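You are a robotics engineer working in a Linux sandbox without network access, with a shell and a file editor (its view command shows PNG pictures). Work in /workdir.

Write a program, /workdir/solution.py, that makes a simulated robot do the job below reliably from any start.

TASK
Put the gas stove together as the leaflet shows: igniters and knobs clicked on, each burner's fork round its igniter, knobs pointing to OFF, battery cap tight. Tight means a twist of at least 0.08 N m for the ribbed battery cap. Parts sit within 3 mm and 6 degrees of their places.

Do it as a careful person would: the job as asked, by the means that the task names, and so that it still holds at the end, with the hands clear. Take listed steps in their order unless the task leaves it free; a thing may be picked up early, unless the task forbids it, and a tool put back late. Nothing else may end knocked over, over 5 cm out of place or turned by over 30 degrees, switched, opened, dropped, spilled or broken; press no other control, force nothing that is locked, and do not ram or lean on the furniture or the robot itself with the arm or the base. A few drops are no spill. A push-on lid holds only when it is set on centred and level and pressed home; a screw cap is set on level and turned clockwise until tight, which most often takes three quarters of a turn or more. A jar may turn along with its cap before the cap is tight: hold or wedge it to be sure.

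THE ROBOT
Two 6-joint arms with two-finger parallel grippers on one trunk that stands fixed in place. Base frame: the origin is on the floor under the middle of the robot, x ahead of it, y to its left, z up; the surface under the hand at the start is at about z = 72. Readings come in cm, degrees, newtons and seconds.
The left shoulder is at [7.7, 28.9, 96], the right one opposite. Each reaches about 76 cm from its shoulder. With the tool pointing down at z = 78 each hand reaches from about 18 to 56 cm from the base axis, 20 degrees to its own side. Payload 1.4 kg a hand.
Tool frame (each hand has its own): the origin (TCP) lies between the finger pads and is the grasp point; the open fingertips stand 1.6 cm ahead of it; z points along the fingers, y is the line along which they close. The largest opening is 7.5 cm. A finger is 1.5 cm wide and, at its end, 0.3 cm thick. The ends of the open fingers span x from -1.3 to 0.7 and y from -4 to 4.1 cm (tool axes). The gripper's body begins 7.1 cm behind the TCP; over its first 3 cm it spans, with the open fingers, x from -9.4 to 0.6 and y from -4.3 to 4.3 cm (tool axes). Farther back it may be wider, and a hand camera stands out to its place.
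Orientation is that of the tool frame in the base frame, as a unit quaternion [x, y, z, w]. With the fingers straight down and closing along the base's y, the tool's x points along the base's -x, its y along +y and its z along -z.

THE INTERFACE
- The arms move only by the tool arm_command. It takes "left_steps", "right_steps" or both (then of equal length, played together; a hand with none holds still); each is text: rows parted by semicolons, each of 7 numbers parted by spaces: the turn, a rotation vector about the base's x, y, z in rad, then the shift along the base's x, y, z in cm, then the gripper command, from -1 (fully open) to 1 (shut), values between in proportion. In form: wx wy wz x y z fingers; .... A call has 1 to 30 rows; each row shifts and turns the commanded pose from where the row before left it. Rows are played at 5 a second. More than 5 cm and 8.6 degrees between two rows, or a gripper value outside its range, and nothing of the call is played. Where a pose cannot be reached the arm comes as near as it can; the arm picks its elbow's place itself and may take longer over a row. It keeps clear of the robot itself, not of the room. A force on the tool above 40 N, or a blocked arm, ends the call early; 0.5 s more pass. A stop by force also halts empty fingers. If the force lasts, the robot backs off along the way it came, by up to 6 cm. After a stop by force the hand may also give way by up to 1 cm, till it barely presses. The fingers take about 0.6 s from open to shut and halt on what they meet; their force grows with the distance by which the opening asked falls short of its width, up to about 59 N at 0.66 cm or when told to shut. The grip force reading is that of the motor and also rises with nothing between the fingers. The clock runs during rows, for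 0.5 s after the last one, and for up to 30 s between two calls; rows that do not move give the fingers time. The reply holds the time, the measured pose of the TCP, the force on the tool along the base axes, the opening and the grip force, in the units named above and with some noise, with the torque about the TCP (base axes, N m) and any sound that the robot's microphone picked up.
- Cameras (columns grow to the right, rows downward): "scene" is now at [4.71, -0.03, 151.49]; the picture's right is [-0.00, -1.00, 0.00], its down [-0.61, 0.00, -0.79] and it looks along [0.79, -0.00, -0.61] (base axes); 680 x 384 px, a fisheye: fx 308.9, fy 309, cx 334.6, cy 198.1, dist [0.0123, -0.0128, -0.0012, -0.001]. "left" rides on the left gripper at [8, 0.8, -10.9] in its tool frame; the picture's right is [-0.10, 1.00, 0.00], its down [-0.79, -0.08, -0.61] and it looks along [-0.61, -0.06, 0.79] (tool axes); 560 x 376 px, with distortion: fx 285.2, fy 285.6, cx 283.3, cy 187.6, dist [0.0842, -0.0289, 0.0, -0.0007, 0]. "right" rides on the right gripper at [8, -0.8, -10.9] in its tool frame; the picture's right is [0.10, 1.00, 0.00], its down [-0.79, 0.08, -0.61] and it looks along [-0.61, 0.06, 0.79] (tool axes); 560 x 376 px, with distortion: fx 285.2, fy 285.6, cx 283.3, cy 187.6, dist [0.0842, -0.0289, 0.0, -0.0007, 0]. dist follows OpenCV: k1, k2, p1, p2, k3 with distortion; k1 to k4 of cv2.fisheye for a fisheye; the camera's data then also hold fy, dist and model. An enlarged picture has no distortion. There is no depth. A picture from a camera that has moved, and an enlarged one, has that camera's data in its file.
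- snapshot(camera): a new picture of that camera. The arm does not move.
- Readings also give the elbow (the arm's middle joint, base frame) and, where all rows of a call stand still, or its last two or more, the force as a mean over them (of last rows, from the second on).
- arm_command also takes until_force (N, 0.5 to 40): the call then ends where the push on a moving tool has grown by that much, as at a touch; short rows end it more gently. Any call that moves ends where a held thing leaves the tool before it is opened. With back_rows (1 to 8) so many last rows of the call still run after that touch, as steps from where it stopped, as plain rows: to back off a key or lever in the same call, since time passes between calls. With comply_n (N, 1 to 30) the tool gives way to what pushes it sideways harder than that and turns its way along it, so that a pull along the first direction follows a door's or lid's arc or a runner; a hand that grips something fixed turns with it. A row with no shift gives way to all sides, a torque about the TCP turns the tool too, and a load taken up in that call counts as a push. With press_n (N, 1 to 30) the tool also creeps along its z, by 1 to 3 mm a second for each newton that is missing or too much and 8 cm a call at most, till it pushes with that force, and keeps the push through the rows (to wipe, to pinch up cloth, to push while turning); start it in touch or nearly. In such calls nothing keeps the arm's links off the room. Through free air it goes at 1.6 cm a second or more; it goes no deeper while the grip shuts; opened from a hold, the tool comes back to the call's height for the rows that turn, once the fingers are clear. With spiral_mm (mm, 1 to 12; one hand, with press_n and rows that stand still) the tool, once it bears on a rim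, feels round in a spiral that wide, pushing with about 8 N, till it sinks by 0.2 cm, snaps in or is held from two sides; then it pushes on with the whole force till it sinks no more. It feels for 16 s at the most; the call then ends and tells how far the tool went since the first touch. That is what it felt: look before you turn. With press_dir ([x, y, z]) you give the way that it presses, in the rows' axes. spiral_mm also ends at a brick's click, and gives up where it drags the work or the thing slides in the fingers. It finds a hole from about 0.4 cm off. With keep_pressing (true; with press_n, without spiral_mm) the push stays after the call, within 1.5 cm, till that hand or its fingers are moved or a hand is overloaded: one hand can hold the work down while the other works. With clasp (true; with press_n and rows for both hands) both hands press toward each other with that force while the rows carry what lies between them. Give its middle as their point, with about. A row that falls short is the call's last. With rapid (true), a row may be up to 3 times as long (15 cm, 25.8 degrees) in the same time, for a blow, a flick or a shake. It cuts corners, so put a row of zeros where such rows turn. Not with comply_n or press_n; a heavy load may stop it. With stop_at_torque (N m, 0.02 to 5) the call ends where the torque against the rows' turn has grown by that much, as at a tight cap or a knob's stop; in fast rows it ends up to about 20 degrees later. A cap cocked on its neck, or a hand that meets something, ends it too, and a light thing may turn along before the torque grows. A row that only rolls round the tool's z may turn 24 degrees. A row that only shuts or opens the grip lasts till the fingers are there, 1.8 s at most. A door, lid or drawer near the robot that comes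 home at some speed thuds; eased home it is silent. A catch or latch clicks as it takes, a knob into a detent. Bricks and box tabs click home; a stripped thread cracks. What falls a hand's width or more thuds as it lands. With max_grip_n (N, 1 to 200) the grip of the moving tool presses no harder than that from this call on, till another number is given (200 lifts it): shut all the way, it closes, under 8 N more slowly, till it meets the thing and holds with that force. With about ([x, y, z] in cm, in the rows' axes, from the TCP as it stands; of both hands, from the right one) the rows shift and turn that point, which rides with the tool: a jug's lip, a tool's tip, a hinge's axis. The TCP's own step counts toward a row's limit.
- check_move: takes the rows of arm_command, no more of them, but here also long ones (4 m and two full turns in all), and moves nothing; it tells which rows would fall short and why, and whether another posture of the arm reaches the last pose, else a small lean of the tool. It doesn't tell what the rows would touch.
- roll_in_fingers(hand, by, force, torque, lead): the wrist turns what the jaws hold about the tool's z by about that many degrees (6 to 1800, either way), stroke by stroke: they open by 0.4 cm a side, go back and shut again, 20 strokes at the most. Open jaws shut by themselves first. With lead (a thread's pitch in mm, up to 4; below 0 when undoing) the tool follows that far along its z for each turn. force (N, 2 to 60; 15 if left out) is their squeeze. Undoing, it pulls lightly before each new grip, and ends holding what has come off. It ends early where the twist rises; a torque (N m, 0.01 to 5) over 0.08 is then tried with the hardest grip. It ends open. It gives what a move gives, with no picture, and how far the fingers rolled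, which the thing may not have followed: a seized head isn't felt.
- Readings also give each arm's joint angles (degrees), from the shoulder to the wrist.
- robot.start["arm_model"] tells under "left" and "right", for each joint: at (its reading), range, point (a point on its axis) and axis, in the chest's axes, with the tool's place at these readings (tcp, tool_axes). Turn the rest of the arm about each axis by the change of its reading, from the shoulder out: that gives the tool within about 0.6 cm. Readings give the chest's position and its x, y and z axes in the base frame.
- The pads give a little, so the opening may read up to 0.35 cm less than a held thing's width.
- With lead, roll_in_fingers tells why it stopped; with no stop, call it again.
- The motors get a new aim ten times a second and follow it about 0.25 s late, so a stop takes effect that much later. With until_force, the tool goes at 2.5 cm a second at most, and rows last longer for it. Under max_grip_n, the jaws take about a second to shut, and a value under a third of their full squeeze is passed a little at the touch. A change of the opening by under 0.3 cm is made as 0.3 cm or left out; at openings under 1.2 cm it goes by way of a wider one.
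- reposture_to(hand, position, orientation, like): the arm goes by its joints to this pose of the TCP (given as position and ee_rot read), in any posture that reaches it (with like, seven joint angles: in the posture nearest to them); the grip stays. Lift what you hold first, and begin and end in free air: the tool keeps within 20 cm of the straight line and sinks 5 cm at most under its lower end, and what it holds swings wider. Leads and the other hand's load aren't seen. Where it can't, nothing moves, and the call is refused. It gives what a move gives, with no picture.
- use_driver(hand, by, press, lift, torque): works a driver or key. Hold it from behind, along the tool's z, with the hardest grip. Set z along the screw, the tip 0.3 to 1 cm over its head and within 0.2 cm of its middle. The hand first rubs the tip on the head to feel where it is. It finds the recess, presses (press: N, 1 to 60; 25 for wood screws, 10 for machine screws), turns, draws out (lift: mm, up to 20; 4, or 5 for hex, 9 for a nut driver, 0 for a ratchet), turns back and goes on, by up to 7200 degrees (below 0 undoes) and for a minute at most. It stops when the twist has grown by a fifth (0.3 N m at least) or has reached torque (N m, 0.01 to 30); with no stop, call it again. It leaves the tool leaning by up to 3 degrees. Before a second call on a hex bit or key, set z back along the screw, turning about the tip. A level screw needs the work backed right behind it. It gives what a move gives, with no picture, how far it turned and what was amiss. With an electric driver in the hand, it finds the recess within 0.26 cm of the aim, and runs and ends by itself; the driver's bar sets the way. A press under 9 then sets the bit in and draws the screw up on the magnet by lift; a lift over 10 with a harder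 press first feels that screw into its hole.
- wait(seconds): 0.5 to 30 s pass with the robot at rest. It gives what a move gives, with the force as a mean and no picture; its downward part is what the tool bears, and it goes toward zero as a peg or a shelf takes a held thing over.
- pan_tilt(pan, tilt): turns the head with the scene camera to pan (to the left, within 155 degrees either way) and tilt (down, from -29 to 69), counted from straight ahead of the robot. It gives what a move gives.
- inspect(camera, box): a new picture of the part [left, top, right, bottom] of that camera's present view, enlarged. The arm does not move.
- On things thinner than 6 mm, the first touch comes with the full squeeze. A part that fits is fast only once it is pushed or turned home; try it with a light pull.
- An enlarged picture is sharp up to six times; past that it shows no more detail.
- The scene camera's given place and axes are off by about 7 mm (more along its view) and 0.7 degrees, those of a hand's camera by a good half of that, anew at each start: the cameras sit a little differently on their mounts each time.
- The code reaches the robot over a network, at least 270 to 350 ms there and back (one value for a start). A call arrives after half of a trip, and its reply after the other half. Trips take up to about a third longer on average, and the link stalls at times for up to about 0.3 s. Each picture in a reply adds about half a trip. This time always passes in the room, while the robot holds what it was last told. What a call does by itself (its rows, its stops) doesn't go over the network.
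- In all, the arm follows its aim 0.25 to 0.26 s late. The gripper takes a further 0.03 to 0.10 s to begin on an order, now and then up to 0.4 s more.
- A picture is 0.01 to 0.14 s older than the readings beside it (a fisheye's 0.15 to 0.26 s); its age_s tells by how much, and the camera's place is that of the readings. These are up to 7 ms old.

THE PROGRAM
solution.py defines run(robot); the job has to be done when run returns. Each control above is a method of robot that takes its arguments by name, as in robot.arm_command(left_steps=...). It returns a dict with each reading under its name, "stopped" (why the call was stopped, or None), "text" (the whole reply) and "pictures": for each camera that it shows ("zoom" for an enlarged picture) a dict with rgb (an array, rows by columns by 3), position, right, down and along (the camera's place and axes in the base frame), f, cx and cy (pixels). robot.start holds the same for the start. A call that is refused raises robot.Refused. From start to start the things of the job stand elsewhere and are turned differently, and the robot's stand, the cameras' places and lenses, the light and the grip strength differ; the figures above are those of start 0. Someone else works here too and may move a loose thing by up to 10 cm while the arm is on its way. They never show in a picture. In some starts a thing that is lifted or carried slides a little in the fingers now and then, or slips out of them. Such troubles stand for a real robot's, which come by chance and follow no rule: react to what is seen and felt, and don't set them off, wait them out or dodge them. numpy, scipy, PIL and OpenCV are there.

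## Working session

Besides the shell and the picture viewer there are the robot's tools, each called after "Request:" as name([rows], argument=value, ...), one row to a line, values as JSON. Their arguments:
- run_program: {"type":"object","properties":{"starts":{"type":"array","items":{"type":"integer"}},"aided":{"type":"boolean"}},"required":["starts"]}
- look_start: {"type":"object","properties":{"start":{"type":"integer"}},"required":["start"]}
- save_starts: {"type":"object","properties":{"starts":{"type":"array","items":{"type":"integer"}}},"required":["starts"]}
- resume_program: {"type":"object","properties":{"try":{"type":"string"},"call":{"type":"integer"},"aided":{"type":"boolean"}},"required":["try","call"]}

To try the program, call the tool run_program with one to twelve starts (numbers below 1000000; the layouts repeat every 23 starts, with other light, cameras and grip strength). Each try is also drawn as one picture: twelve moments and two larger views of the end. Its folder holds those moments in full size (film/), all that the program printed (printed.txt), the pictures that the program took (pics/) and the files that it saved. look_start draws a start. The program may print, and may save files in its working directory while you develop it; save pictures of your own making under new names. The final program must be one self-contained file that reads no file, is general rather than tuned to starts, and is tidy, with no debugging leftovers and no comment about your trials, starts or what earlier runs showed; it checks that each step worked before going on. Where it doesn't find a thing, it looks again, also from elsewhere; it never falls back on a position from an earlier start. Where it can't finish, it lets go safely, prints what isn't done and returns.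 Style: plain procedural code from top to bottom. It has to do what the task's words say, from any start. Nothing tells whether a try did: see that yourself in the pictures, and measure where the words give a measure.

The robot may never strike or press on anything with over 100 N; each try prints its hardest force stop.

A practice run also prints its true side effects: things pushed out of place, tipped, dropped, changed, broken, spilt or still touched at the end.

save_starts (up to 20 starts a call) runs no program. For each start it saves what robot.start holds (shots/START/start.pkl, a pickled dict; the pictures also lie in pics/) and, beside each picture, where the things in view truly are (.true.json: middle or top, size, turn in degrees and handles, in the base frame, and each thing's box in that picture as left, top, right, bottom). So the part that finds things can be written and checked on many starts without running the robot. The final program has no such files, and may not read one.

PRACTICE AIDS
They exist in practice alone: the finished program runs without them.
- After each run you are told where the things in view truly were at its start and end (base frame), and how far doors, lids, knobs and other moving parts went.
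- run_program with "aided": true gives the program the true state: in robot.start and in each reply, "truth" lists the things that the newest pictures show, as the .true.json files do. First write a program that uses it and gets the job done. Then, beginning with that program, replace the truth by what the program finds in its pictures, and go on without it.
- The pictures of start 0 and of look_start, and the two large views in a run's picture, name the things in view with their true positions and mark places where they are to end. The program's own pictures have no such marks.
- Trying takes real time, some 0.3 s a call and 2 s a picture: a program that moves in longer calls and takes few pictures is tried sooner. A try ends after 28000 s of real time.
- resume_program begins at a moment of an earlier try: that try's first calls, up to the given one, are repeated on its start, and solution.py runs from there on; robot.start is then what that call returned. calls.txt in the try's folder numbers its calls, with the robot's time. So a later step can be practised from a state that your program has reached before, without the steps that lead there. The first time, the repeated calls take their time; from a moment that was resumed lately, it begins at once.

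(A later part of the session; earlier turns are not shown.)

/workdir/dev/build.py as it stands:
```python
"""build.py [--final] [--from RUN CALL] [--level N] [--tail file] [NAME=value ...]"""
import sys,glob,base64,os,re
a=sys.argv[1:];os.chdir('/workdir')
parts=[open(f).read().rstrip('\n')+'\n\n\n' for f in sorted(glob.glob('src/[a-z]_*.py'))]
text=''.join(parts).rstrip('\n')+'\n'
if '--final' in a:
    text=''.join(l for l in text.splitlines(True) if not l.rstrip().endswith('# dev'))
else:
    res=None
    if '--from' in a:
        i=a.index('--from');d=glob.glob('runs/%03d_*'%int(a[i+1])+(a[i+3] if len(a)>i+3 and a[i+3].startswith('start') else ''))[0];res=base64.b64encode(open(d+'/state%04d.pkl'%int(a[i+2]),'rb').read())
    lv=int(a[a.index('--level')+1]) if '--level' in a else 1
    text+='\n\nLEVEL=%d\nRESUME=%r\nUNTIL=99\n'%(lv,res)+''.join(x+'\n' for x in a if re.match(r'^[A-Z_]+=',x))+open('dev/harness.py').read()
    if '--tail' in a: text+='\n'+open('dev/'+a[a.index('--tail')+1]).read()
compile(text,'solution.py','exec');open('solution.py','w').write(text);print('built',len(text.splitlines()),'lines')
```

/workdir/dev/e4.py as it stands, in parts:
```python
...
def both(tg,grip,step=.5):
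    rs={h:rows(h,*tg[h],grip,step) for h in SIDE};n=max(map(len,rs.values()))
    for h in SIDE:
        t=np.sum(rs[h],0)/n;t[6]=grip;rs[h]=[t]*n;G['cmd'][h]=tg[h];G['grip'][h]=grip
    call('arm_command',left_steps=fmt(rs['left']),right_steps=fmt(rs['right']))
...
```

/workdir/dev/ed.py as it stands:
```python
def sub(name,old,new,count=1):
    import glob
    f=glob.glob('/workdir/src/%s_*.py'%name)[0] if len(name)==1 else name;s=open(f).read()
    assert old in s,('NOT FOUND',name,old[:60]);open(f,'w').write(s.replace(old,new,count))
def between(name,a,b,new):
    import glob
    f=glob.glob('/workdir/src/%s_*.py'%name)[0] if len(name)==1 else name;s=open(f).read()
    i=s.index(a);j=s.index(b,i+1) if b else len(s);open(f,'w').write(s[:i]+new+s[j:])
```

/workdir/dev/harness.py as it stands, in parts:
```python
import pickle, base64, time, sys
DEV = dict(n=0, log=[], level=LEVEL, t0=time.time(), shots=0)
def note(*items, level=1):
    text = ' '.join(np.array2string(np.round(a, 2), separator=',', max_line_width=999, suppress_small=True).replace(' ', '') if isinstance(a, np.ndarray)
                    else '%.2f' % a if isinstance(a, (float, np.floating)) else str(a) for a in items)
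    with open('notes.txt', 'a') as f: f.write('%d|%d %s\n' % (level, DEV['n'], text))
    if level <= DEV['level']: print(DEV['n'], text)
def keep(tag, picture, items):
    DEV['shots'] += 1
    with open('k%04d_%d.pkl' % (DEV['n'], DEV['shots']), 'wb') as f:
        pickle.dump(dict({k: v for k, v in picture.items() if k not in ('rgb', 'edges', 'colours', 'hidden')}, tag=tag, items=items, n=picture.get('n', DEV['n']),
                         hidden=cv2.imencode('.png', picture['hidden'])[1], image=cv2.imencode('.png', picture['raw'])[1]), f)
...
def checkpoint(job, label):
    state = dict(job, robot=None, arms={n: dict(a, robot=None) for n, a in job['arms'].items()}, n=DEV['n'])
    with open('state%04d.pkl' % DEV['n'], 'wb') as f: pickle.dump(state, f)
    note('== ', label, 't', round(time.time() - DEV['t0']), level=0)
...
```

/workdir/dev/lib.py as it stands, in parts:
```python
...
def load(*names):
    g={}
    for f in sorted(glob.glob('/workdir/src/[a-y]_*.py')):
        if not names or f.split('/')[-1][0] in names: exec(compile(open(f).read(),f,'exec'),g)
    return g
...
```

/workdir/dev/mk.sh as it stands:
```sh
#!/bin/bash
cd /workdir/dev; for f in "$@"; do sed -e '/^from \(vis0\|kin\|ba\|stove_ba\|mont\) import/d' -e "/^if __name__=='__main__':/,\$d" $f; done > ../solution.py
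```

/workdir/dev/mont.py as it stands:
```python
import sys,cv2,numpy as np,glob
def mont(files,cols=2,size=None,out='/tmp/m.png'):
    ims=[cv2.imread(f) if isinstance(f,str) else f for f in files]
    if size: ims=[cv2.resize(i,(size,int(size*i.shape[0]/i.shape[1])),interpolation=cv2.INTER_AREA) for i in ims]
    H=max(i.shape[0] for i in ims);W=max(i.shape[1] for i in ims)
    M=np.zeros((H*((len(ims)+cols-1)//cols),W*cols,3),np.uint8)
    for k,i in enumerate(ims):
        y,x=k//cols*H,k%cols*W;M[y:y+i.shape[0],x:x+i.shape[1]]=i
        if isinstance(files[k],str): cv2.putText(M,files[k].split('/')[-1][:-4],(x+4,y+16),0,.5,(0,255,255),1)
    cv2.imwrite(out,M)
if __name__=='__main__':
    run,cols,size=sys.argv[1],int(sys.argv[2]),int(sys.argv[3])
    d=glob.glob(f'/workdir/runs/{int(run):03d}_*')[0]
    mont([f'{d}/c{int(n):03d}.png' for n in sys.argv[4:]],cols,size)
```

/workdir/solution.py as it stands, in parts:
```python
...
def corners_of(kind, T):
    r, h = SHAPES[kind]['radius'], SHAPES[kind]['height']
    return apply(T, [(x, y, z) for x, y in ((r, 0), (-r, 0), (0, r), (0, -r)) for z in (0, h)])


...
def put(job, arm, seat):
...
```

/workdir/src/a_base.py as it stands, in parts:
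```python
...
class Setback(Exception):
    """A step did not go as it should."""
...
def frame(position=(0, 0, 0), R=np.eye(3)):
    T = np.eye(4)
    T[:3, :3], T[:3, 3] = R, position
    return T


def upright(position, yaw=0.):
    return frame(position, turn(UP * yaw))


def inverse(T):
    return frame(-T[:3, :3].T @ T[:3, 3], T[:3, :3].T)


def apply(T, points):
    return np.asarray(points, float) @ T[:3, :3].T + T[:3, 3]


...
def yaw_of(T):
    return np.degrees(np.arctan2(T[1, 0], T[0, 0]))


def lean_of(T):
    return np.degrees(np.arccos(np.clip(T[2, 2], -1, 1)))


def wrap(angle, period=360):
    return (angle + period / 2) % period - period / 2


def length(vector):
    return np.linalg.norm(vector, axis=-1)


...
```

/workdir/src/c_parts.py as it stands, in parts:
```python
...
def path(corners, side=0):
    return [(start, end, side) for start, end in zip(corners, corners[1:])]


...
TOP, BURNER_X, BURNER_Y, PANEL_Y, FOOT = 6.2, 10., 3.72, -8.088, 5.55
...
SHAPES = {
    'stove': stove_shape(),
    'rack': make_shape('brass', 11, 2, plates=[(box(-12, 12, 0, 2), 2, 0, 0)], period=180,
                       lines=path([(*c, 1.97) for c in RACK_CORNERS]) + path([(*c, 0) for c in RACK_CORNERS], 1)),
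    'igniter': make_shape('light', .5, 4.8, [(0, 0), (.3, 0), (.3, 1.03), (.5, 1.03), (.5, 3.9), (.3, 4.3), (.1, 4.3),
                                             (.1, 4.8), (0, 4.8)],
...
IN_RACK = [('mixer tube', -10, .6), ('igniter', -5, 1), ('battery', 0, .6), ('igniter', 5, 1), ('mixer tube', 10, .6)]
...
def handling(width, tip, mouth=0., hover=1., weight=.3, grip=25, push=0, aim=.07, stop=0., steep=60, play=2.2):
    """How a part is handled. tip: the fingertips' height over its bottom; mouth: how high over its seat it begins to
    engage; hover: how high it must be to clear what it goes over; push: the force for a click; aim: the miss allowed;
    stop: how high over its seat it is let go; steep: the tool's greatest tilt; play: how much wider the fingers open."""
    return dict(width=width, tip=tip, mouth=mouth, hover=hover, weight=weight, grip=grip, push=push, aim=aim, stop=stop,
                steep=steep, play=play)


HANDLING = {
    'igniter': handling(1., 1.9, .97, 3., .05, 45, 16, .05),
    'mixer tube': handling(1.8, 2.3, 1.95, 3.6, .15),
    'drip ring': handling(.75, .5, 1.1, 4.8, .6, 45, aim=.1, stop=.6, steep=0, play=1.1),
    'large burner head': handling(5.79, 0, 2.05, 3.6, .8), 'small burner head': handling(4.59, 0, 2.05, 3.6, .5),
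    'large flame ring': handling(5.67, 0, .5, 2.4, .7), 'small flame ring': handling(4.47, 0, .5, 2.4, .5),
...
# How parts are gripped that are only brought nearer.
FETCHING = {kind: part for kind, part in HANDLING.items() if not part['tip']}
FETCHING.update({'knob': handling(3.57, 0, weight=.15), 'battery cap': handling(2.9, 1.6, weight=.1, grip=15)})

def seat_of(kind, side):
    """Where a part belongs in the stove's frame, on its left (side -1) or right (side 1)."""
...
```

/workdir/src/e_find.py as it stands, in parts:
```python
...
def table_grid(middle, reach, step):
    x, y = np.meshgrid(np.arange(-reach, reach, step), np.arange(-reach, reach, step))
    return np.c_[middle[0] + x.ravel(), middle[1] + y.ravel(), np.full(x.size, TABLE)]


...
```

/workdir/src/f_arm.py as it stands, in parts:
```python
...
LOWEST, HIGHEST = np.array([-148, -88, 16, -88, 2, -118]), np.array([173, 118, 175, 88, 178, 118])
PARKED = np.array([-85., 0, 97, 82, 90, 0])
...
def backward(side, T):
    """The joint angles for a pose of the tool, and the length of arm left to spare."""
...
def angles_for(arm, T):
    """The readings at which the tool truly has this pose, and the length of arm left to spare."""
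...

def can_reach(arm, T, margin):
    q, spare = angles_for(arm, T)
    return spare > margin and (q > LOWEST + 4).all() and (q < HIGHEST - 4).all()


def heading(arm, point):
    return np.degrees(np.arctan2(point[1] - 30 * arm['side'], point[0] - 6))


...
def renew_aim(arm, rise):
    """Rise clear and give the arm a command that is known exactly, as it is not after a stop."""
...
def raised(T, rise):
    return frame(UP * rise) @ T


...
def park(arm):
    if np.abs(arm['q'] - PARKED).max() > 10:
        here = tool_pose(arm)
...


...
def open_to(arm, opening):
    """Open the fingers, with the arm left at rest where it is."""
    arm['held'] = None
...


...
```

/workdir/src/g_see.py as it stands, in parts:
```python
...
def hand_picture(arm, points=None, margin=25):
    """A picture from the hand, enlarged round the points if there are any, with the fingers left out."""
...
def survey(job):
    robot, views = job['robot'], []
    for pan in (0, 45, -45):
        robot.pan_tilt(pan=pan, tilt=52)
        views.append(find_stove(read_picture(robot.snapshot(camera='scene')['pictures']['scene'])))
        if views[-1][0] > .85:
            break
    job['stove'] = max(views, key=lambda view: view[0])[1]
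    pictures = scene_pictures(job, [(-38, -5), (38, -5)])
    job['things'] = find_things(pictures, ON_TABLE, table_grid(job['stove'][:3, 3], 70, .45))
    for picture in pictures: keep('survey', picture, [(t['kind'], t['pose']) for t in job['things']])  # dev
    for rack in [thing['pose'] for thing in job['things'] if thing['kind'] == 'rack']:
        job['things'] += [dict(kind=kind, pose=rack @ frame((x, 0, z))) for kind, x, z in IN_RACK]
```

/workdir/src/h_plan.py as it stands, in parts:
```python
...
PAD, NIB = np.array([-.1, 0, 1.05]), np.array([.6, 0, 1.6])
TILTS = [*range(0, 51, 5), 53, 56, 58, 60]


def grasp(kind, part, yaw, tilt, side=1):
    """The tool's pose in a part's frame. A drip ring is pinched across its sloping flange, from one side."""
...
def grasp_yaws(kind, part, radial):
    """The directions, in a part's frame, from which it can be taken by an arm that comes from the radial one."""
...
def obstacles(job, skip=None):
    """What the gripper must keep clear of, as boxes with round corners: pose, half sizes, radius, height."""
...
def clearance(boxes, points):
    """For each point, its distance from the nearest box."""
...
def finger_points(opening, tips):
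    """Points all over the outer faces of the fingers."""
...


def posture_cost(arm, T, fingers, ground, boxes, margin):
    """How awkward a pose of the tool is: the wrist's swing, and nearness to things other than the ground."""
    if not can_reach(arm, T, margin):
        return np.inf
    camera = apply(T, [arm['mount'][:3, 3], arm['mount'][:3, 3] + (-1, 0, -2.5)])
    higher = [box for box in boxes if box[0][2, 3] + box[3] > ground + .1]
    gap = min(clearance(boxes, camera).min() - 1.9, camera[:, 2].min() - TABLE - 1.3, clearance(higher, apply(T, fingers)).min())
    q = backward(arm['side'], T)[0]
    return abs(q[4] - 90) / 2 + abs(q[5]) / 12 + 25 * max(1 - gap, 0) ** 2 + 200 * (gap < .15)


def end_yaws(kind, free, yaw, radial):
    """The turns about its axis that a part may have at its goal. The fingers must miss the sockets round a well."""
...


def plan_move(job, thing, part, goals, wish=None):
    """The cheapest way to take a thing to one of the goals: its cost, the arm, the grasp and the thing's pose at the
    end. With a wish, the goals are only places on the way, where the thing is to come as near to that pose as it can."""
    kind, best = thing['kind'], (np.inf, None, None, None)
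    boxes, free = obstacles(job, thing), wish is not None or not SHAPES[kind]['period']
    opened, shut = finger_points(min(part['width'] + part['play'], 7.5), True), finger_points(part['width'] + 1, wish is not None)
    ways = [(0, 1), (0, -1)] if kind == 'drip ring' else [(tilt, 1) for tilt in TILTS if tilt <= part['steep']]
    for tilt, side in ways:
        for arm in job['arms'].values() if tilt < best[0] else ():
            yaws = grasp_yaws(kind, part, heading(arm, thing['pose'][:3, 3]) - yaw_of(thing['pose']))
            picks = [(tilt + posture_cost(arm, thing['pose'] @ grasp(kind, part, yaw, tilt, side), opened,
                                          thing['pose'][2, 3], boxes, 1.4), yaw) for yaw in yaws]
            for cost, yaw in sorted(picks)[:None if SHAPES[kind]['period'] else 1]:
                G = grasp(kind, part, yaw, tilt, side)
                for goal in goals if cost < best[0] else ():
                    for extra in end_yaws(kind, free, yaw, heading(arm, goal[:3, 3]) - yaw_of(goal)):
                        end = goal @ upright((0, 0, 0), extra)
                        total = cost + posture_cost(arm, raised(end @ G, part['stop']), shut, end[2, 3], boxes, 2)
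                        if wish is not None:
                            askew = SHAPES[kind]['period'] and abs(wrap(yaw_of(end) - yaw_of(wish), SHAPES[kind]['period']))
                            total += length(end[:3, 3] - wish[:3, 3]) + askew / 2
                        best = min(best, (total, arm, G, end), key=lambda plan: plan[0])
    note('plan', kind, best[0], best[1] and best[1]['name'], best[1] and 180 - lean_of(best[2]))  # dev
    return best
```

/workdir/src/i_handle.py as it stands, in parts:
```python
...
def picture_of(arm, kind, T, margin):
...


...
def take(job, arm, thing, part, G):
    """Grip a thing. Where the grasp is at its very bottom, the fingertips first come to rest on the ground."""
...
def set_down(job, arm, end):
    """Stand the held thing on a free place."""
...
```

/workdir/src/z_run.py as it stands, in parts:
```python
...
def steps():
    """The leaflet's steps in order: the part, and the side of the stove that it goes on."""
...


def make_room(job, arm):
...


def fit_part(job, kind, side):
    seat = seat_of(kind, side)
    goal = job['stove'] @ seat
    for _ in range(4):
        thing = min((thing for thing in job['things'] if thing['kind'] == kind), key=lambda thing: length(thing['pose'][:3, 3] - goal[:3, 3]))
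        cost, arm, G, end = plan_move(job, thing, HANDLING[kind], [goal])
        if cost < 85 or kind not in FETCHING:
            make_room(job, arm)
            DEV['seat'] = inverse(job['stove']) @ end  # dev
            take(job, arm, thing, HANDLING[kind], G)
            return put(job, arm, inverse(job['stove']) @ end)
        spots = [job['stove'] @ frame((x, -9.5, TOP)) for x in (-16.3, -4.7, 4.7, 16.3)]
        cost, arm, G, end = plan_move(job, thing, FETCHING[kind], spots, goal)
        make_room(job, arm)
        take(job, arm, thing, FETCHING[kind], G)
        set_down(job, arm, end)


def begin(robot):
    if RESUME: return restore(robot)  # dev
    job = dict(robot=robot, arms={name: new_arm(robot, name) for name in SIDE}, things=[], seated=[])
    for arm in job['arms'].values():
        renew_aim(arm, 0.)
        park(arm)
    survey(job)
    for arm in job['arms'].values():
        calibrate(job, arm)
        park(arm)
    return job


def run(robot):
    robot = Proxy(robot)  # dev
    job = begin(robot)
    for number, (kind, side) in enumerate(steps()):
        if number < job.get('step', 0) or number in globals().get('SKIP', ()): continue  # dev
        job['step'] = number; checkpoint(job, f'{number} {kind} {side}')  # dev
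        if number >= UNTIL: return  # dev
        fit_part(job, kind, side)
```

```bash
cd /workdir/dev; cat > /tmp/e.py <<'E'
import sys; sys.path.insert(0,'/workdir/dev')
from ed import *
sub('c',"FETCHING = {kind: part for kind, part in HANDLING.items() if not part['tip']}","FETCHING = {kind: part for kind, part in HANDLING.items() if not part['tip'] or kind == 'pan support'}")
between('h',"def plan_move(",None,'''def plan_move(job, thing, part, goals, wish=None):
    """The cheapest way to take a thing to one of the goals, with the thing's pose at the end. With a wish,
    the goals are only places on the way, where the thing is to come as near to that pose as it can."""
    kind, period = thing['kind'], SHAPES[thing['kind']]['period']
    best, boxes, fetch = dict(cost=np.inf), obstacles(job, thing), wish is not None
    opened, shut = finger_points(min(part['width'] + part['play'], 7.5), True), finger_points(part['width'] + 1, fetch)
    ways = [(0, 1), (0, -1)] if kind == 'drip ring' else [(tilt, 1) for tilt in TILTS if tilt <= part['steep']]
    for tilt, side in ways:
        for arm in job['arms'].values() if tilt < best['cost'] else ():
            yaws = grasp_yaws(kind, part, heading(arm, thing['pose'][:3, 3]) - yaw_of(thing['pose']))
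            picks = [(tilt + posture_cost(arm, thing['pose'] @ grasp(kind, part, yaw, tilt, side), opened,
                                          thing['pose'][2, 3], boxes, 1.4), yaw) for yaw in yaws]
            for cost, yaw in sorted(picks)[:None if period else 1]:
                G = grasp(kind, part, yaw, tilt, side)
                ends = [goal @ upright((0, 0, 0), extra) for goal in goals if cost < best['cost']
                        for extra in end_yaws(kind, fetch or not period, yaw, heading(arm, goal[:3, 3]) - yaw_of(goal))]
                for end in ends:
                    total = cost + (shortfall(end, wish, period) if fetch else 0)
                    if total < best['cost']:
                        total += posture_cost(arm, raised(end @ G, part['stop']), shut, end[2, 3], boxes, 2)
                    if total < best['cost']:
                        best = dict(cost=total, thing=thing, part=part, arm=arm, grasp=G, end=end, fetch=fetch)
    return best


def shortfall(T, wish, period):
    return length(T[:3, 3] - wish[:3, 3]) / 2 + (abs(wrap(yaw_of(T) - yaw_of(wish), period)) * .7 if period else 0)


def free_places(job, thing, near, shun=None):
    """Some places to stand a thing on: on the stove's panel, and on the table within the outline of the first layout."""
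    radius, boxes = SHAPES[thing['kind']]['radius'], obstacles(job, thing)
    grid = table_grid(job['stove'][:3, 3], 60, 2.)
    grid = grid[clearance(boxes, grid) > radius + (4 if radius < 4 else 1.5)]
    grid = grid[[cv2.pointPolygonTest(job['outline'], tuple(point[:2]), True) > radius for point in grid]]
    grid = grid[length(grid - shun) > radius + 18] if shun is not None else grid
    places = []
    for point in grid[np.argsort(length(grid - near))]:
        if len(places) < 4 and all(length(point - place) > 6 for place in places):
            places.append(point)
    panel = apply(job['stove'], [(x, -9.5, TOP) for x in (-16.3, -4.7, 4.7, 16.3)])
    places += list(panel[clearance(boxes[1:], panel) > radius + .8]) if radius < 3 and shun is None else []
    return [upright(place) for place in places]


def next_move(job, thing, goal, patient):
    """Take the thing to its goal if that is easy; else bring it nearer or turn it; else clear away what hinders both."""
    def options(job):
        direct = plan_move(job, thing, HANDLING[thing['kind']], [goal])
        if direct['cost'] < (EASY if patient else BLOCKED) or thing['kind'] not in FETCHING:
            return direct
        fetch = plan_move(job, thing, FETCHING[thing['kind']], free_places(job, thing, goal[:3, 3]), goal)
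        return fetch if fetch['cost'] < BLOCKED else direct

    plan = options(job)
    for other in sorted(job['things'], key=lambda other: length(other['pose'][:3, 3] - thing['pose'][:3, 3]))[1:5]:
        if plan['cost'] >= BLOCKED and other['kind'] in FETCHING:
            if options(dict(job, things=[kept for kept in job['things'] if kept is not other]))['cost'] < BLOCKED:
                wish = upright(other['pose'][:3, 3], yaw_of(job['stove']))
                places = free_places(job, other, wish[:3, 3], thing['pose'][:3, 3])
                plan = min(plan, plan_move(job, other, FETCHING[other['kind']], places, wish), key=lambda plan: plan['cost'])
    if plan['cost'] == np.inf:
        raise Setback(f"the {thing['kind']} is out of reach")
    note('plan', plan['thing']['kind'], plan['fetch'], plan['cost'], plan['arm']['name'], 180 - lean_of(plan['grasp']))  # dev
    return plan
''')
sub('h',"TILTS = [*range(0, 51, 5), 53, 56, 58, 60]","TILTS = [*range(0, 51, 5), 53, 56, 58, 60]\nEASY, BLOCKED = 80, 200")
sub('h',"200 * (gap < .15)","BLOCKED * (gap < .15)")
between('z',"def fit_part(","def begin(",'''def fit_part(job, kind, side):
    goal = job['stove'] @ seat_of(kind, side)
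    for attempt in range(5):
        thing = min((thing for thing in job['things'] if thing['kind'] == kind), key=lambda thing: length(thing['pose'][:3, 3] - goal[:3, 3]))
        plan = next_move(job, thing, goal, attempt < 2)
        arm = plan['arm']
        make_room(job, arm)
        DEV['seat'] = inverse(job['stove']) @ plan['end']  # dev
        take(job, arm, plan['thing'], plan['part'], plan['grasp'])
        if not plan['fetch']:
            return put(job, arm, inverse(job['stove']) @ plan['end'])
        set_down(job, arm, plan['end'])
        checkpoint(job, 'fetched')  # dev


''')
sub('g',"""        job['things'] += [dict(kind=kind, pose=rack @ frame((x, 0, z))) for kind, x, z in IN_RACK]
""","""        job['things'] += [dict(kind=kind, pose=rack @ frame((x, 0, z))) for kind, x, z in IN_RACK]
    job['outline'] = outline_of(job)


def outline_of(job):
    \"\"\"The hull of everything that stands on the table, within which there surely is table.\"\"\"
    things = [dict(kind='stove', pose=job['stove'])] + job['things']
    points = np.vstack([apply(thing['pose'], SHAPES[thing['kind']]['points']) for thing in things])
    return cv2.convexHull(points[:, :2].astype(np.float32))
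""")
sub('harness.py',"    return job\n","    if 'outline' not in job: job['outline'] = outline_of(job)\n    return job\n")
E
python /tmp/e.py
cat > dry.py <<'E'
from lib import *
g=load();exec(open('/workdir/src/z_run.py').read(),g);globals().update({k:v for k,v in g.items() if not k.startswith('__')})
g['note']=lambda *a,level=0:0
L=pickle.load(open('layouts.pkl','rb'))
st=pickle.load(open('/workdir/runs/017_start0/state0039.pkl','rb'))
only=[int(a) for a in sys.argv[2].split(',')] if len(sys.argv)>2 else range(20)
for s in map(int,sys.argv[1].split(',')):
    S,th=L[s];job=dict(stove=S,things=list(th),seated=[],arms={n:dict(a,errors=a['errors']*0) for n,a in st['arms'].items()});out=[];t=time.time();job['outline']=outline_of(job)
    for n,(kind,side) in enumerate(steps()):
        seat=seat_of(kind,side);goal=S@seat;txt=f'{n}:'
        for at in range(5):
            c=[x for x in job['things'] if x['kind']==kind]
            if not c: txt+='none';break
            thing=min(c,key=lambda x:length(x['pose'][:3,3]-goal[:3,3]))
            if n not in only: job['things']=[x for x in job['things'] if x is not thing];break
            try: p=next_move(job,thing,goal,at<2)
            except Setback: txt+='X';break
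            arm,G,end,x=p['arm'],p['grasp'],p['end'],p['thing'];a,b=backward(arm['side'],x['pose']@G)[0],backward(arm['side'],end@G)[0]
            txt+=('' if x is thing else x['kind'][:3]+' ')+f"{arm['name'][0]}{180-lean_of(G):.0f}/{p['cost']:.0f}(s{a[4]-90:.0f}>s{b[4]-90:.0f})"
            job['things']=[y for y in job['things'] if y is not x]
            if not p['fetch']: break
            txt+='@%.0f,%.0f,%.0f>'%tuple((inverse(S)@end)[:3,3]);job['things'].append(dict(kind=x['kind'],pose=end))
        job['seated'].append((kind,seat))
        if n in only: out.append(txt)
    print(s,round(time.time()-t),' '.join(out),flush=True)
E
(python dry.py 0,1,2,3 6,7,15,16,17,18,19 > /tmp/a.txt &  python dry.py 4,5,6,8 6,7,15,16,17,18,19; wait; cat /tmp/a.txt)
```

```text
4 3 6:l40/74(s0>s15) 7:r15/47(s-13>s10)@16,-10,6>r45/60(s0>s2) 15:l45/69(s0>s9)@-28,-9,0>l10/14(s-2>s2) 16:r35/73(s-6>s32)@28,-13,0>r25/38(s5>s14) 17:r56/66(s-0>s0)@-5,-9,6>l15/23(s-10>s0) 18:l35/60(s18>s-22) 19:r40/65(s27>s-14)
5 7 6:l35/65(s-28>s-9) 7:r20/53(s-13>s-4)@5,-10,6>r40/69(s8>s-2) 15:X 16:pan r15/35(s2>s8)@40,-14,0>r45/95(s-16>s42)@16,-10,6>r15/24(s4>s7) 17:r56/58(s-0>s0)@-5,-9,6>l20/30(s-13>s-0) 18:l35/61(s22>s-19) 19:r35/58(s21>s-15)
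6 6 6:l40/85(s-33>s-7)@16,-10,6>l35/52(s18>s0) 7:r20/73(s-4>s-18)@16,-10,6>r40/67(s28>s-2) 15:l35/54(s-0>s24)@-16,-10,6>l10/13(s1>s2) 16:r40/90(s-7>s37)@16,-10,6>r20/35(s9>s11) 17:pan r20/46(s13>s14)@45,-6,0>r58/64(s0>s0)@-5,-10,6>l20/32(s-13>s0) 18:l40/58(s3>s-26) 19:r35/59(s26>s-11)
8 3 6:l20/42(s-18>s6) 7:r5/62(s-2>s-4)@16,-9,6>r40/73(s28>s-12) 15:l45/71(s-16>s9)@-28,1,0>l5/8(s-0>s2) 16:r30/60(s-5>s27)@16,-9,6>r15/24(s4>s7) 17:r58/70(s10>s0)@-5,-10,6>l5/12(s-2>s-2) 18:l25/44(s15>s-13) 19:r35/57(s20>s-15)
0 3 6:l30/51(s-24>s3) 7:r45/71(s-9>s12) 15:l40/66(s0>s33)@-16,-10,6>l10/16(s2>s4) 16:r35/56(s-0>s24)@16,-9,6>r20/31(s6>s8) 17:r60/80(s-0>s0)@-5,-10,6>l20/29(s-10>s0) 18:l30/46(s9>s-15) 19:r45/75(s29>s-22)
1 3 6:l10/78(s2>s9)@-44,-15,0>l5/24(s-2>s4)@-16,-10,6>l40/50(s0>s2) 7:r45/72(s-9>s-13) 15:l30/61(s-11>s27)@-16,-10,6>l15/20(s2>s4) 16:r53/96(s-0>s45)@16,-10,6>r20/32(s6>s10) 17:r30/33(s-0>s0) 18:l40/63(s15>s-23) 19:r40/66(s26>s-17)
2 5 6:l20/29(s-4>s5) 7:r20/34(s4>s0)@16,-10,6>l30/35(s-0>s-4) 15:l50/88(s-41>s0)@-29,-11,0>l0/2(s0>s0) 16:r30/65(s0>s27)@27,-10,0>l30/57(s25>s16) 17:X 18:l45/73(s13>s-34) 19:r0/20(s0>s0)@32,-7,0>l25/33(s2>s-10)
3 4 6:l25/28(s0>s2) 7:r30/43(s-0>s13) 15:l45/73(s0>s38)@-16,-9,6>l0/2(s0>s0) 16:r40/74(s-7>s37)@16,-9,6>r5/11(s2>s2) 17:pan r15/40(s10>s8)@42,-5,0>r58/70(s0>s0)@-5,-9,6>l10/15(s-5>s0) 18:l25/46(s17>s-14) 19:r25/41(s14>s-9)
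```

```bash
cd /workdir/dev; cat > /tmp/e.py <<'E'
import sys; sys.path.insert(0,'/workdir/dev')
from ed import *
sub('h','''    if not can_reach(arm, T, margin):
        return np.inf
''','''    q, spare = angles_for(arm, T)
    if spare < margin or not within_limits(q):
        return np.inf
''')
sub('h','''    q = backward(arm['side'], T)[0]
    return abs(q[4] - 90) / 2 + abs(q[5]) / 12 +''','''    return abs(q[4] - 90) / 2 + abs(q[5]) / 12 + 50 * max(1.5 - spare, 0) +''')
sub('h',"boxes, 1.4), yaw)","boxes, .2), yaw)")
sub('f','''def can_reach(arm, T, margin):
    q, spare = angles_for(arm, T)
    return spare > margin and (q > LOWEST + 4).all() and (q < HIGHEST - 4).all()
''','''def within_limits(q):
    return (q > LOWEST + 4).all() and (q < HIGHEST - 4).all()


def can_reach(arm, T, margin):
    q, spare = angles_for(arm, T)
    return spare > margin and within_limits(q)
''')
sub('c',"handling(3.57, 0, weight=.15)","handling(3.57, 0, weight=.15, play=1.6)")
sub('z',"""        if number < job.get('step', 0) or number in globals().get('SKIP', ()): continue  # dev
""","""        if number < job.get('step', 0) or not wanted_step(robot, number): continue  # dev
""")
sub('z',"""        fit_part(job, kind, side)
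""","""        try:
            fit_part(job, kind, side)
        except Setback as trouble:
            note('SETBACK', trouble, level=0)  # dev
            for arm in job['arms'].values():
                if np.abs(arm['q'] - PARKED).max() > 10:
                    keep('setback', hand_picture(arm), [])  # dev
                    open_to(arm, min(arm['width'] + 1.5, 7.5))
                    renew_aim(arm, 4.)
    checkpoint(job, 'end')  # dev
    for arm in job['arms'].values():
        park(arm)
""")
open('/workdir/dev/harness.py','a').write('''
def wanted_step(robot, number):
    only = globals().get('ONLY')
    if isinstance(only, dict): only = only.get(KEYS.get(round(robot.start['left_position'][1] + robot.start['right_position'][0], 2)))
    return number not in globals().get('SKIP', ()) and (only is None or number in only)
''')
sub('/workdir/dev/build.py',"    text+='\\n\\nLEVEL","    import pickle\n    if not os.path.exists('dev/keys.txt'):\n        K={}\n        for s in range(20):\n            d=pickle.load(open(f'shots/{s}/start.pkl','rb'));K[round(d['left_position'][1]+d['right_position'][0],2)]=s\n        open('dev/keys.txt','w').write(repr(K))\n    text+='\\nKEYS='+open('dev/keys.txt').read()\n    text+='\\n\\nLEVEL")
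E
python /tmp/e.py; python dry.py 5,2 15,17; cd ..; python dev/build.py SHOTS=1 ONCE=1 --level 0 "ONLY={3:(4,5,18,19),8:(2,6,8,10),1:(12,13,15,16),0:(14,16,17)}"; cat dev/keys.txt
```

```text
5 3 15:l53/99(s-10>s39)@-16,-10,6>l10/15(s1>s3) 17:pan r15/34(s2>s8)@40,-12,0>r56/64(s10>s0)@-5,-9,6>l20/30(s-13>s0)
2 3 15:l45/87(s-31>s9)@-29,-11,0>l0/2(s0>s0) 17:pan r0/12(s0>s0)@45,-10,0>r58/108(s-0>s0)@-5,-9,6>l0/4(s0>s0)
built 1402 lines
{41.39: 0, 45.0: 1, 54.27: 2, 39.51: 3, 41.91: 4, 79.72: 5, 39.43: 6, 49.08: 7, 45.35: 8, 39.03: 9, 89.82: 10, 40.23: 11, 41.28: 12, 73.11: 13, 42.75: 14, 72.71: 15, 41.03: 16, 41.25: 17, 81.3: 18, 41.84: 19}
```

Request:
run_program(starts=[3,8,1,0])

```text
start 3: the program crashed; ended at 248 s after 122 calls; force stops 0; side effects: gs support large is still touched; picture: runs/020_start3/film.png
truly, at the start (base frame, cm): cream gas stove middle [57.3, 2.6, 75.9], turned -92.0 degrees; brass mixer tube middle [39.4, 14.0, 74.6], turned -98.0 degrees; drip ring middle [41.2, 48.8, 72.9], turned -94.0 degrees; large flame ring middle [48.9, 31.5, 72.6], turned -107.0 degrees; large burner cap middle [39.5, 36.2, 72.7], turned -93.0 degrees; black pan support middle [61.6, 52.4, 74.4], turned -75.0 degrees; chrome knob bezel middle [38.3, 22.9, 72.4], turned -62.0 degrees; brass mixer tube middle [36.6, -5.8, 74.6], turned -98.0 degrees; drip ring middle [41.9, -38.8, 72.9], turned -74.0 degrees; small burner head middle [60.2, -28.1, 73.4], turned -90.0 degrees; small flame ring middle [47.7, -24.4, 72.6], turned -86.0 degrees; small burner cap middle [35.4, -22.1, 72.7], turned -87.0 degrees; black pan support middle [61.3, -42.4, 74.4], turned -98.0 degrees; chrome knob bezel middle [35.1, -14.7, 72.4], turned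 -85.0 degrees; green igniter battery middle [38.0, 4.1, 75.1], turned -98.0 degrees; white igniter middle [38.7, 9.1, 75.4], turned -98.0 degrees
truly, at the end (base frame, cm): cream gas stove middle [57.3, 2.6, 75.9], turned -92.0 degrees; brass mixer tube middle [39.4, 14.0, 74.6], turned -98.0 degrees; drip ring middle [41.2, 48.8, 72.9], turned -94.0 degrees; large burner head middle [58.6, 31.5, 73.4], turned -78.0 degrees; large flame ring middle [48.9, 31.5, 72.6], turned -107.0 degrees; large burner cap middle [39.5, 36.2, 72.7], turned -93.0 degrees; black pan support middle [60.1, 14.0, 80.8], turned 178.0 degrees; chrome knob bezel middle [38.3, 22.9, 72.4], turned -62.0 degrees; brass mixer tube middle [36.6, -5.8, 74.6], turned -98.0 degrees; drip ring middle [41.9, -38.8, 72.9], turned -74.0 degrees; small burner head middle [60.2, -28.1, 73.4], turned -90.0 degrees; small flame ring middle [47.7, -24.4, 72.6], turned -86.0 degrees; small burner cap middle [35.4, -22.1, 72.7], turned -87.0 degrees; black pan support middle [61.3, -42.4, 74.4], turned -98.0 degrees; chrome knob bezel middle [35.1, -14.7, 72.4], turned -85.0 degrees; green igniter battery middle [38.0, 4.1, 75.1], turned -98.0 degrees
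39 ==  4 drip ring -1 t 222
63 SETBACK the drip ring is not in the fingers
68 ==  5 drip ring 1 t 295
93 SETBACK the drip ring is not in the fingers
98 ==  18 pan support -1 t 386
Traceback (most recent call last):
  File "solution.py", line 1341, in run
    fit_part(job, kind, side)
    ~~~~~~~~^^^^^^^^^^^^^^^^^
  File "solution.py", line 1315, in fit_part
    return put(job, arm, inverse(job['stove']) @ plan['end'])
  File "solution.py", line 1273, in put
    goal = enter(job, arm, seat)
  File "solution.py", line 1221, in enter
    report(arm, goal, 'aimed', True)  # dev
    ~~~~~~^^^^^^^^^^^^^^^^^^^^^^^^^^
  File "solution.py", line 1397, in report
    picture = hand_picture(arm, corners_of(arm['held']['kind'], T), 30); keep(tag, picture, [('stove', goal @ inverse(DEV['seat'])), (arm['held']['kind'], tool_pose(arm) @ arm['held']['in_hand'])])
                                ^^^^^^^^^^
NameError: name 'corners_of' is not defined

start 8: the program crashed; ended at 131 s after 55 calls; force stops 0; side effects: gs tube large is still touched; picture: runs/020_start8/film.png
truly, at the start (base frame, cm): cream gas stove middle [58.6, 6.0, 75.9], turned -85.0 degrees; brass mixer tube middle [38.6, 17.3, 74.6], turned -100.0 degrees; drip ring middle [41.0, 50.3, 72.9], turned -82.0 degrees; large burner head middle [58.2, 35.0, 73.4], turned -79.0 degrees; large flame ring middle [47.2, 34.9, 72.6], turned -99.0 degrees; large burner cap middle [36.0, 34.8, 72.7], turned -116.0 degrees; black pan support middle [61.6, 50.6, 74.4], turned -80.0 degrees; chrome knob bezel middle [37.7, 25.0, 72.4], turned -88.0 degrees; brass mixer tube middle [35.2, -2.4, 74.6], turned -100.0 degrees; drip ring middle [39.6, -42.0, 72.9], turned -86.0 degrees; small burner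 head middle [56.5, -28.6, 73.4], turned -78.0 degrees; small flame ring middle [47.5, -28.6, 72.6], turned -81.0 degrees; small burner cap middle [39.3, -22.7, 72.7], turned -61.0 degrees; black pan support middle [60.6, -42.6, 74.4], turned -87.0 degrees; chrome knob bezel middle [35.8, -11.8, 72.4], turned -105.0 degrees; green igniter battery middle [36.9, 7.4, 75.1], turned -100.0 degrees
truly, at the end (base frame, cm): cream gas stove middle [58.6, 6.0, 75.9], turned -85.0 degrees; brass mixer tube middle [61.3, 17.4, 80.1], turned -94.0 degrees; drip ring middle [41.0, 50.3, 72.9], turned -82.0 degrees; large burner head middle [58.2, 35.0, 73.4], turned -79.0 degrees; large flame ring middle [47.2, 34.9, 72.6], turned -99.0 degrees; large burner cap middle [36.0, 34.8, 72.7], turned -116.0 degrees; black pan support middle [61.6, 50.6, 74.4], turned -80.0 degrees; chrome knob bezel middle [37.7, 25.0, 72.4], turned -88.0 degrees; brass mixer tube middle [35.2, -2.4, 74.6], turned -99.0 degrees; drip ring middle [39.6, -42.0, 72.9], turned -86.0 degrees; small burner head middle [56.5, -28.6, 73.4], turned -78.0 degrees; small flame ring middle [47.5, -28.6, 72.6], turned -81.0 degrees; small burner cap middle [39.3, -22.7, 72.7], turned -61.0 degrees; black pan support middle [60.6, -42.6, 74.4], turned -87.0 degrees; chrome knob bezel middle [35.8, -11.8, 72.4], turned -105.0 degrees; green igniter battery middle [36.8, 7.4, 75.1], turned -99.0 degrees
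39 ==  2 mixer tube -1 t 222
Traceback (most recent call last):
  File "solution.py", line 1341, in run
    fit_part(job, kind, side)
    ~~~~~~~~^^^^^^^^^^^^^^^^^
  File "solution.py", line 1315, in fit_part
    return put(job, arm, inverse(job['stove']) @ plan['end'])
  File "solution.py", line 1273, in put
    goal = enter(job, arm, seat)
  File "solution.py", line 1221, in enter
    report(arm, goal, 'aimed', True)  # dev
    ~~~~~~^^^^^^^^^^^^^^^^^^^^^^^^^^
  File "solution.py", line 1397, in report
    picture = hand_picture(arm, corners_of(arm['held']['kind'], T), 30); keep(tag, picture, [('stove', goal @ inverse(DEV['seat'])), (arm['held']['kind'], tool_pose(arm) @ arm['held']['in_hand'])])
                                ^^^^^^^^^^
NameError: name 'corners_of' is not defined

start 1: the program crashed; ended at 133 s after 55 calls; force stops 0; side effects: gs bezel large is still touched; picture: runs/020_start1/film.png
truly, at the start (base frame, cm): cream gas stove middle [62.5, 2.9, 75.9], turned -91.0 degrees; brass mixer tube middle [38.3, 13.1, 74.6], turned -74.0 degrees; drip ring middle [39.9, 48.6, 72.9], turned -92.0 degrees; large burner head middle [55.8, 35.7, 73.4], turned -80.0 degrees; large flame ring middle [46.2, 29.8, 72.6], turned -105.0 degrees; large burner cap middle [35.9, 36.1, 72.7], turned -111.0 degrees; black pan support middle [64.3, 51.0, 74.4], turned -96.0 degrees; chrome knob bezel middle [36.2, 20.5, 72.4], turned -107.0 degrees; brass mixer tube middle [43.8, -6.1, 74.6], turned -74.0 degrees; drip ring middle [42.9, -40.2, 72.9], turned -106.0 degrees; small burner head middle [55.9, -24.2, 73.4], turned -113.0 degrees; small flame ring middle [47.5, -25.1, 72.6], turned -119.0 degrees; small burner cap middle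 [39.7, -26.0, 72.7], turned -121.0 degrees; black pan support middle [62.3, -38.4, 74.4], turned -88.0 degrees; chrome knob bezel middle [37.8, -18.0, 72.4], turned -95.0 degrees; green igniter battery middle [41.0, 3.5, 75.1], turned -74.0 degrees
truly, at the end (base frame, cm): cream gas stove middle [62.5, 2.9, 75.9], turned -91.0 degrees; brass mixer tube middle [38.3, 13.1, 74.6], turned -74.0 degrees; drip ring middle [39.9, 48.6, 72.9], turned -92.0 degrees; large flame ring middle [46.2, 29.8, 72.6], turned -105.0 degrees; large burner cap middle [35.9, 36.1, 72.7], turned -111.0 degrees; black pan support middle [64.3, 51.0, 74.4], turned -96.0 degrees; chrome knob bezel middle [54.6, 14.2, 79.3], turned -89.0 degrees; brass mixer tube middle [43.8, -6.1, 74.6], turned -74.0 degrees; drip ring middle [42.9, -40.2, 72.9], turned -106.0 degrees; small burner head middle [55.9, -24.2, 73.4], turned -113.0 degrees; small flame ring middle [47.5, -25.1, 72.6], turned -119.0 degrees; small burner cap middle [39.7, -26.0, 72.7], turned -121.0 degrees; black pan support middle [62.3, -38.4, 74.4], turned -88.0 degrees; chrome knob bezel middle [37.8, -18.0, 72.4], turned -95.0 degrees; green igniter battery middle [41.0, 3.5, 75.1], turned -74.0 degrees; black stove knob middle [64.5, 32.8, 73.3], turned -161.0 degrees
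39 ==  12 bezel -1 t 217
Traceback (most recent call last):
  File "solution.py", line 1341, in run
    fit_part(job, kind, side)
    ~~~~~~~~^^^^^^^^^^^^^^^^^
  File "solution.py", line 1315, in fit_part
    return put(job, arm, inverse(job['stove']) @ plan['end'])
  File "solution.py", line 1273, in put
    goal = enter(job, arm, seat)
  File "solution.py", line 1221, in enter
    report(arm, goal, 'aimed', True)  # dev
    ~~~~~~^^^^^^^^^^^^^^^^^^^^^^^^^^
  File "solution.py", line 1397, in report
    picture = hand_picture(arm, corners_of(arm['held']['kind'], T), 30); keep(tag, picture, [('stove', goal @ inverse(DEV['seat'])), (arm['held']['kind'], tool_pose(arm) @ arm['held']['in_hand'])])
                                ^^^^^^^^^^
NameError: name 'corners_of' is not defined

start 0: the program crashed; ended at 128 s after 53 calls; force stops 0; side effects: gs cell is still touched; picture: runs/020_start0/film.png
truly, at the start (base frame, cm): cream gas stove middle [61.2, 4.7, 75.9], turned -85.0 degrees; brass mixer tube middle [36.6, 14.8, 74.6], turned -75.0 degrees; drip ring middle [41.0, 45.6, 72.9], turned -88.0 degrees; large burner head middle [58.4, 33.6, 73.4], turned -64.0 degrees; large flame ring middle [49.2, 33.0, 72.6], turned -89.0 degrees; large burner cap middle [37.1, 31.5, 72.7], turned -92.0 degrees; black pan support middle [62.6, 52.5, 74.4], turned -97.0 degrees; chrome knob bezel middle [34.8, 23.2, 72.4], turned -78.0 degrees; brass mixer tube middle [41.9, -4.5, 74.6], turned -75.0 degrees; drip ring middle [44.8, -42.6, 72.9], turned -107.0 degrees; small burner head middle [56.9, -28.3, 73.4], turned -82.0 degrees; small flame ring middle [46.8, -23.9, 72.6], turned -99.0 degrees; small burner cap middle [36.7, -22.2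, 72.7], turned -84.0 degrees; black pan support middle [64.9, -43.3, 74.4], turned -92.0 degrees; chrome knob bezel middle [39.3, -14.3, 72.4], turned -102.0 degrees; green igniter battery middle [39.3, 5.1, 75.1], turned -75.0 degrees
truly, at the end (base frame, cm): cream gas stove middle [61.2, 4.7, 75.9], turned -85.0 degrees; brass mixer tube middle [36.6, 14.8, 74.6], turned -75.0 degrees; drip ring middle [41.0, 45.6, 72.9], turned -88.0 degrees; large burner cap middle [37.1, 31.5, 72.7], turned -92.0 degrees; black pan support middle [62.6, 52.5, 74.4], turned -97.0 degrees; chrome knob bezel middle [34.8, 23.2, 72.4], turned -78.0 degrees; brass mixer tube middle [41.9, -4.5, 74.6], turned -75.0 degrees; drip ring middle [44.8, -42.6, 72.9], turned -107.0 degrees; small burner head middle [56.9, -28.3, 73.4], turned -82.0 degrees; small flame ring middle [46.8, -23.9, 72.6], turned -99.0 degrees; small burner cap middle [36.7, -22.2, 72.7], turned -84.0 degrees; black pan support middle [64.9, -43.3, 74.4], turned -92.0 degrees; chrome knob bezel middle [39.3, -14.3, 72.4], turned -102.0 degrees; green igniter battery middle [53.0, 5.1, 81.9], turned -64.0 degrees; black stove knob middle [68.0, -29.5, 73.3], turned -71.0 degrees; ribbed battery cap middle [77.4, -32.4, 73.3], turned -69.0 degrees
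39 ==  14 battery 0 t 222
Traceback (most recent call last):
  File "solution.py", line 1341, in run
    fit_part(job, kind, side)
    ~~~~~~~~^^^^^^^^^^^^^^^^^
  File "solution.py", line 1315, in fit_part
    return put(job, arm, inverse(job['stove']) @ plan['end'])
  File "solution.py", line 1273, in put
    goal = enter(job, arm, seat)
  File "solution.py", line 1221, in enter
    report(arm, goal, 'aimed', True)  # dev
    ~~~~~~^^^^^^^^^^^^^^^^^^^^^^^^^^
  File "solution.py", line 1397, in report
    picture = hand_picture(arm, corners_of(arm['held']['kind'], T), 30); keep(tag, picture, [('stove', goal @ inverse(DEV['seat'])), (arm['held']['kind'], tool_pose(arm) @ arm['held']['in_hand'])])
                                ^^^^^^^^^^
NameError: name 'corners_of' is not defined
```

```bash
cd /workdir/dev; python - <<'E'
from ed import *
sub('/workdir/dev/harness.py',"hand_picture(arm, corners_of(arm['held']['kind'], T), 30)","picture_of(arm, arm['held']['kind'], T, 30)")
sub('/workdir/dev/build.py',"compile(text,'solution.py','exec');","""import dis,builtins,types
def codes(c):
    yield c
    for k in c.co_consts:
        if isinstance(k,types.CodeType): yield from codes(k)
C=compile(text,'solution.py','exec');defined={i.argval for i in dis.get_instructions(C) if i.opname in('STORE_NAME','STORE_GLOBAL')}|set(dir(builtins))
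used={i.argval for c in codes(C) for i in dis.get_instructions(c) if i.opname in('LOAD_GLOBAL','LOAD_NAME')}-{'__name__'}
assert not used-defined,used-defined
if '--final' in a: print('unused',defined-used-set(dir(builtins)))
""")
E
cd ..; sed -n '/== *4 drip/,$p' runs/020_start3/notes.txt | cut -c1-150 | grep -v "^3|"; cd dev; python show.py 20_start3 4 350 thing setback
```

```text
0|39 ==  4 drip ring -1 t 222
1|39 plan drip ring False 34.41 left 52.00
4|40 glide left 30.32 [-0.12,1.45,-0.8,-1.1,-0.13,-0.17] [-0.13,0.77,-0.19,-0.4,0.11,-0.22]
1|41 thing drip ring 0.90 [-0.49,0.16,2.31,0.02,-0.15,0.12] 0.11
4|42 glide left 31.11 [0.5,1.45,-0.8,-1.1,0.8,0.78] [-2.68,-2.61,0.76,3.71,-2.74,-3.78]
1|43 thing drip ring 0.90 [-0.03,0.06,1.33,0.03,-0.08,0.03] 0.14
2|52 settled 8 off 6.05 dz -3.21 turn [-1.51,2.87,10.22]
2|61 settled 8 off 7.22 dz -3.83 turn [-1.36,2.9,10.29]
1|61 down [1.36,-2.9,-10.29,-5.39,-0.46,3.79] [0.6,0.6,-0.5]
1|63 gripped 0.00 [-3.08,-7.99,-6.4,0.29,-0.08,6.5] nib 4.81
0|63 SETBACK the drip ring is not in the fingers
0|68 ==  5 drip ring 1 t 295
1|68 plan drip ring False 29.35 right 52.00
4|69 glide left 23.07 [-0.5,1.45,-0.8,1.1,0.8,-0.78] [-0.18,1.08,-0.3,0.48,0.39,0.2]
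4|70 glide right 27.02 [-0.18,1.45,-0.8,-1.1,-0.19,-0.25] [0.02,-7.66,0.57,8.09,0.45,-0.29]
1|71 thing drip ring 0.90 [0.01,0.05,-0.,-0.24,0.19,-0.04] -0.04
4|72 glide right 28.46 [0.5,1.45,-0.8,-1.1,0.8,0.78] [0.12,-8.18,1.36,7.48,0.19,-0.24]
1|73 thing drip ring 0.91 [0.,0.06,-0.03,0.03,0.11,0.] -0.04
2|82 settled 8 off 3.82 dz -15.57 turn [1.4,2.37,-0.73]
2|91 settled 8 off 5.32 dz -28.78 turn [-6.8,-3.07,-2.84]
1|91 down [7.67,5.25,2.23,-3.4,3.02,29.87] [-1.,1.9,-1.6]
1|93 gripped 0.00 [-5.26,-6.42,-4.54,-7.08,-18.96,22.55] nib 31.07
0|93 SETBACK the drip ring is not in the fingers
0|98 ==  18 pan support -1 t 386
1|98 plan pan support False 46.04 left 25.00
4|99 glide right 23.45 [-0.5,0.,0.,0.,0.,0.] [-0.6,0.92,-0.3,-0.44,-0.29,0.19]
4|100 glide left 57.24 [-0.11,1.45,0.8,-1.1,-0.06,-0.17] [0.21,0.45,0.01,0.09,-0.02,-0.23]
1|101 thing pan support 0.95 [0.37,0.03,0.3,0.21,0.7,0.17] 0.20
4|102 glide left 57.67 [-0.5,1.45,0.8,-1.1,0.34,-0.16] [-0.25,0.04,1.07,-0.82,-0.35,-0.07]
1|103 thing pan support 0.96 [0.11,0.02,0.04,-0.02,0.01,-0.] 0.20
2|105 settled 2 off 0.11 dz 0.07 turn [0.39,0.16,0.23]
1|105 down [-0.39,-0.16,-0.23,-0.1,-0.08,-0.06] [4.2,1.2,0.]
1|107 gripped 0.58 [-0.49,-0.31,-0.04,-0.32,-0.02,-0.21] nib 3.44
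4|108 glide left 56.84 [0.02,-1.45,-0.8,1.1,0.01,0.03] [0.04,0.87,0.42,0.98,-0.01,0.05]
4|110 glide left 53.84 [0.02,-1.45,0.8,-1.1,0.01,0.03] [0.06,1.08,0.99,-0.02,0.19,0.18]
1|111 held 0.88 [0.4,0.02,-0.09,0.07,-0.02,-0.12]
1|112 stove 0.90 [-0.37,-0.35,0.1,0.21,-0.14,0.46] [0.36,0.66,0.4,0.15,0.17,0.17]
4|113 glide left 53.87 [0.33,-1.45,0.8,-1.1,-0.06,0.54] [0.13,0.4,0.36,1.77,0.05,-0.04]
2|122 settled 8 off 1.17 dz 0.52 turn [-0.31,-2.46,-0.09]
1|122    aimed off [-1.38,-0.08,-0.12] turn [-0.43,2.44,0.09] F [-6.,2.,-3.] w 0.58
```

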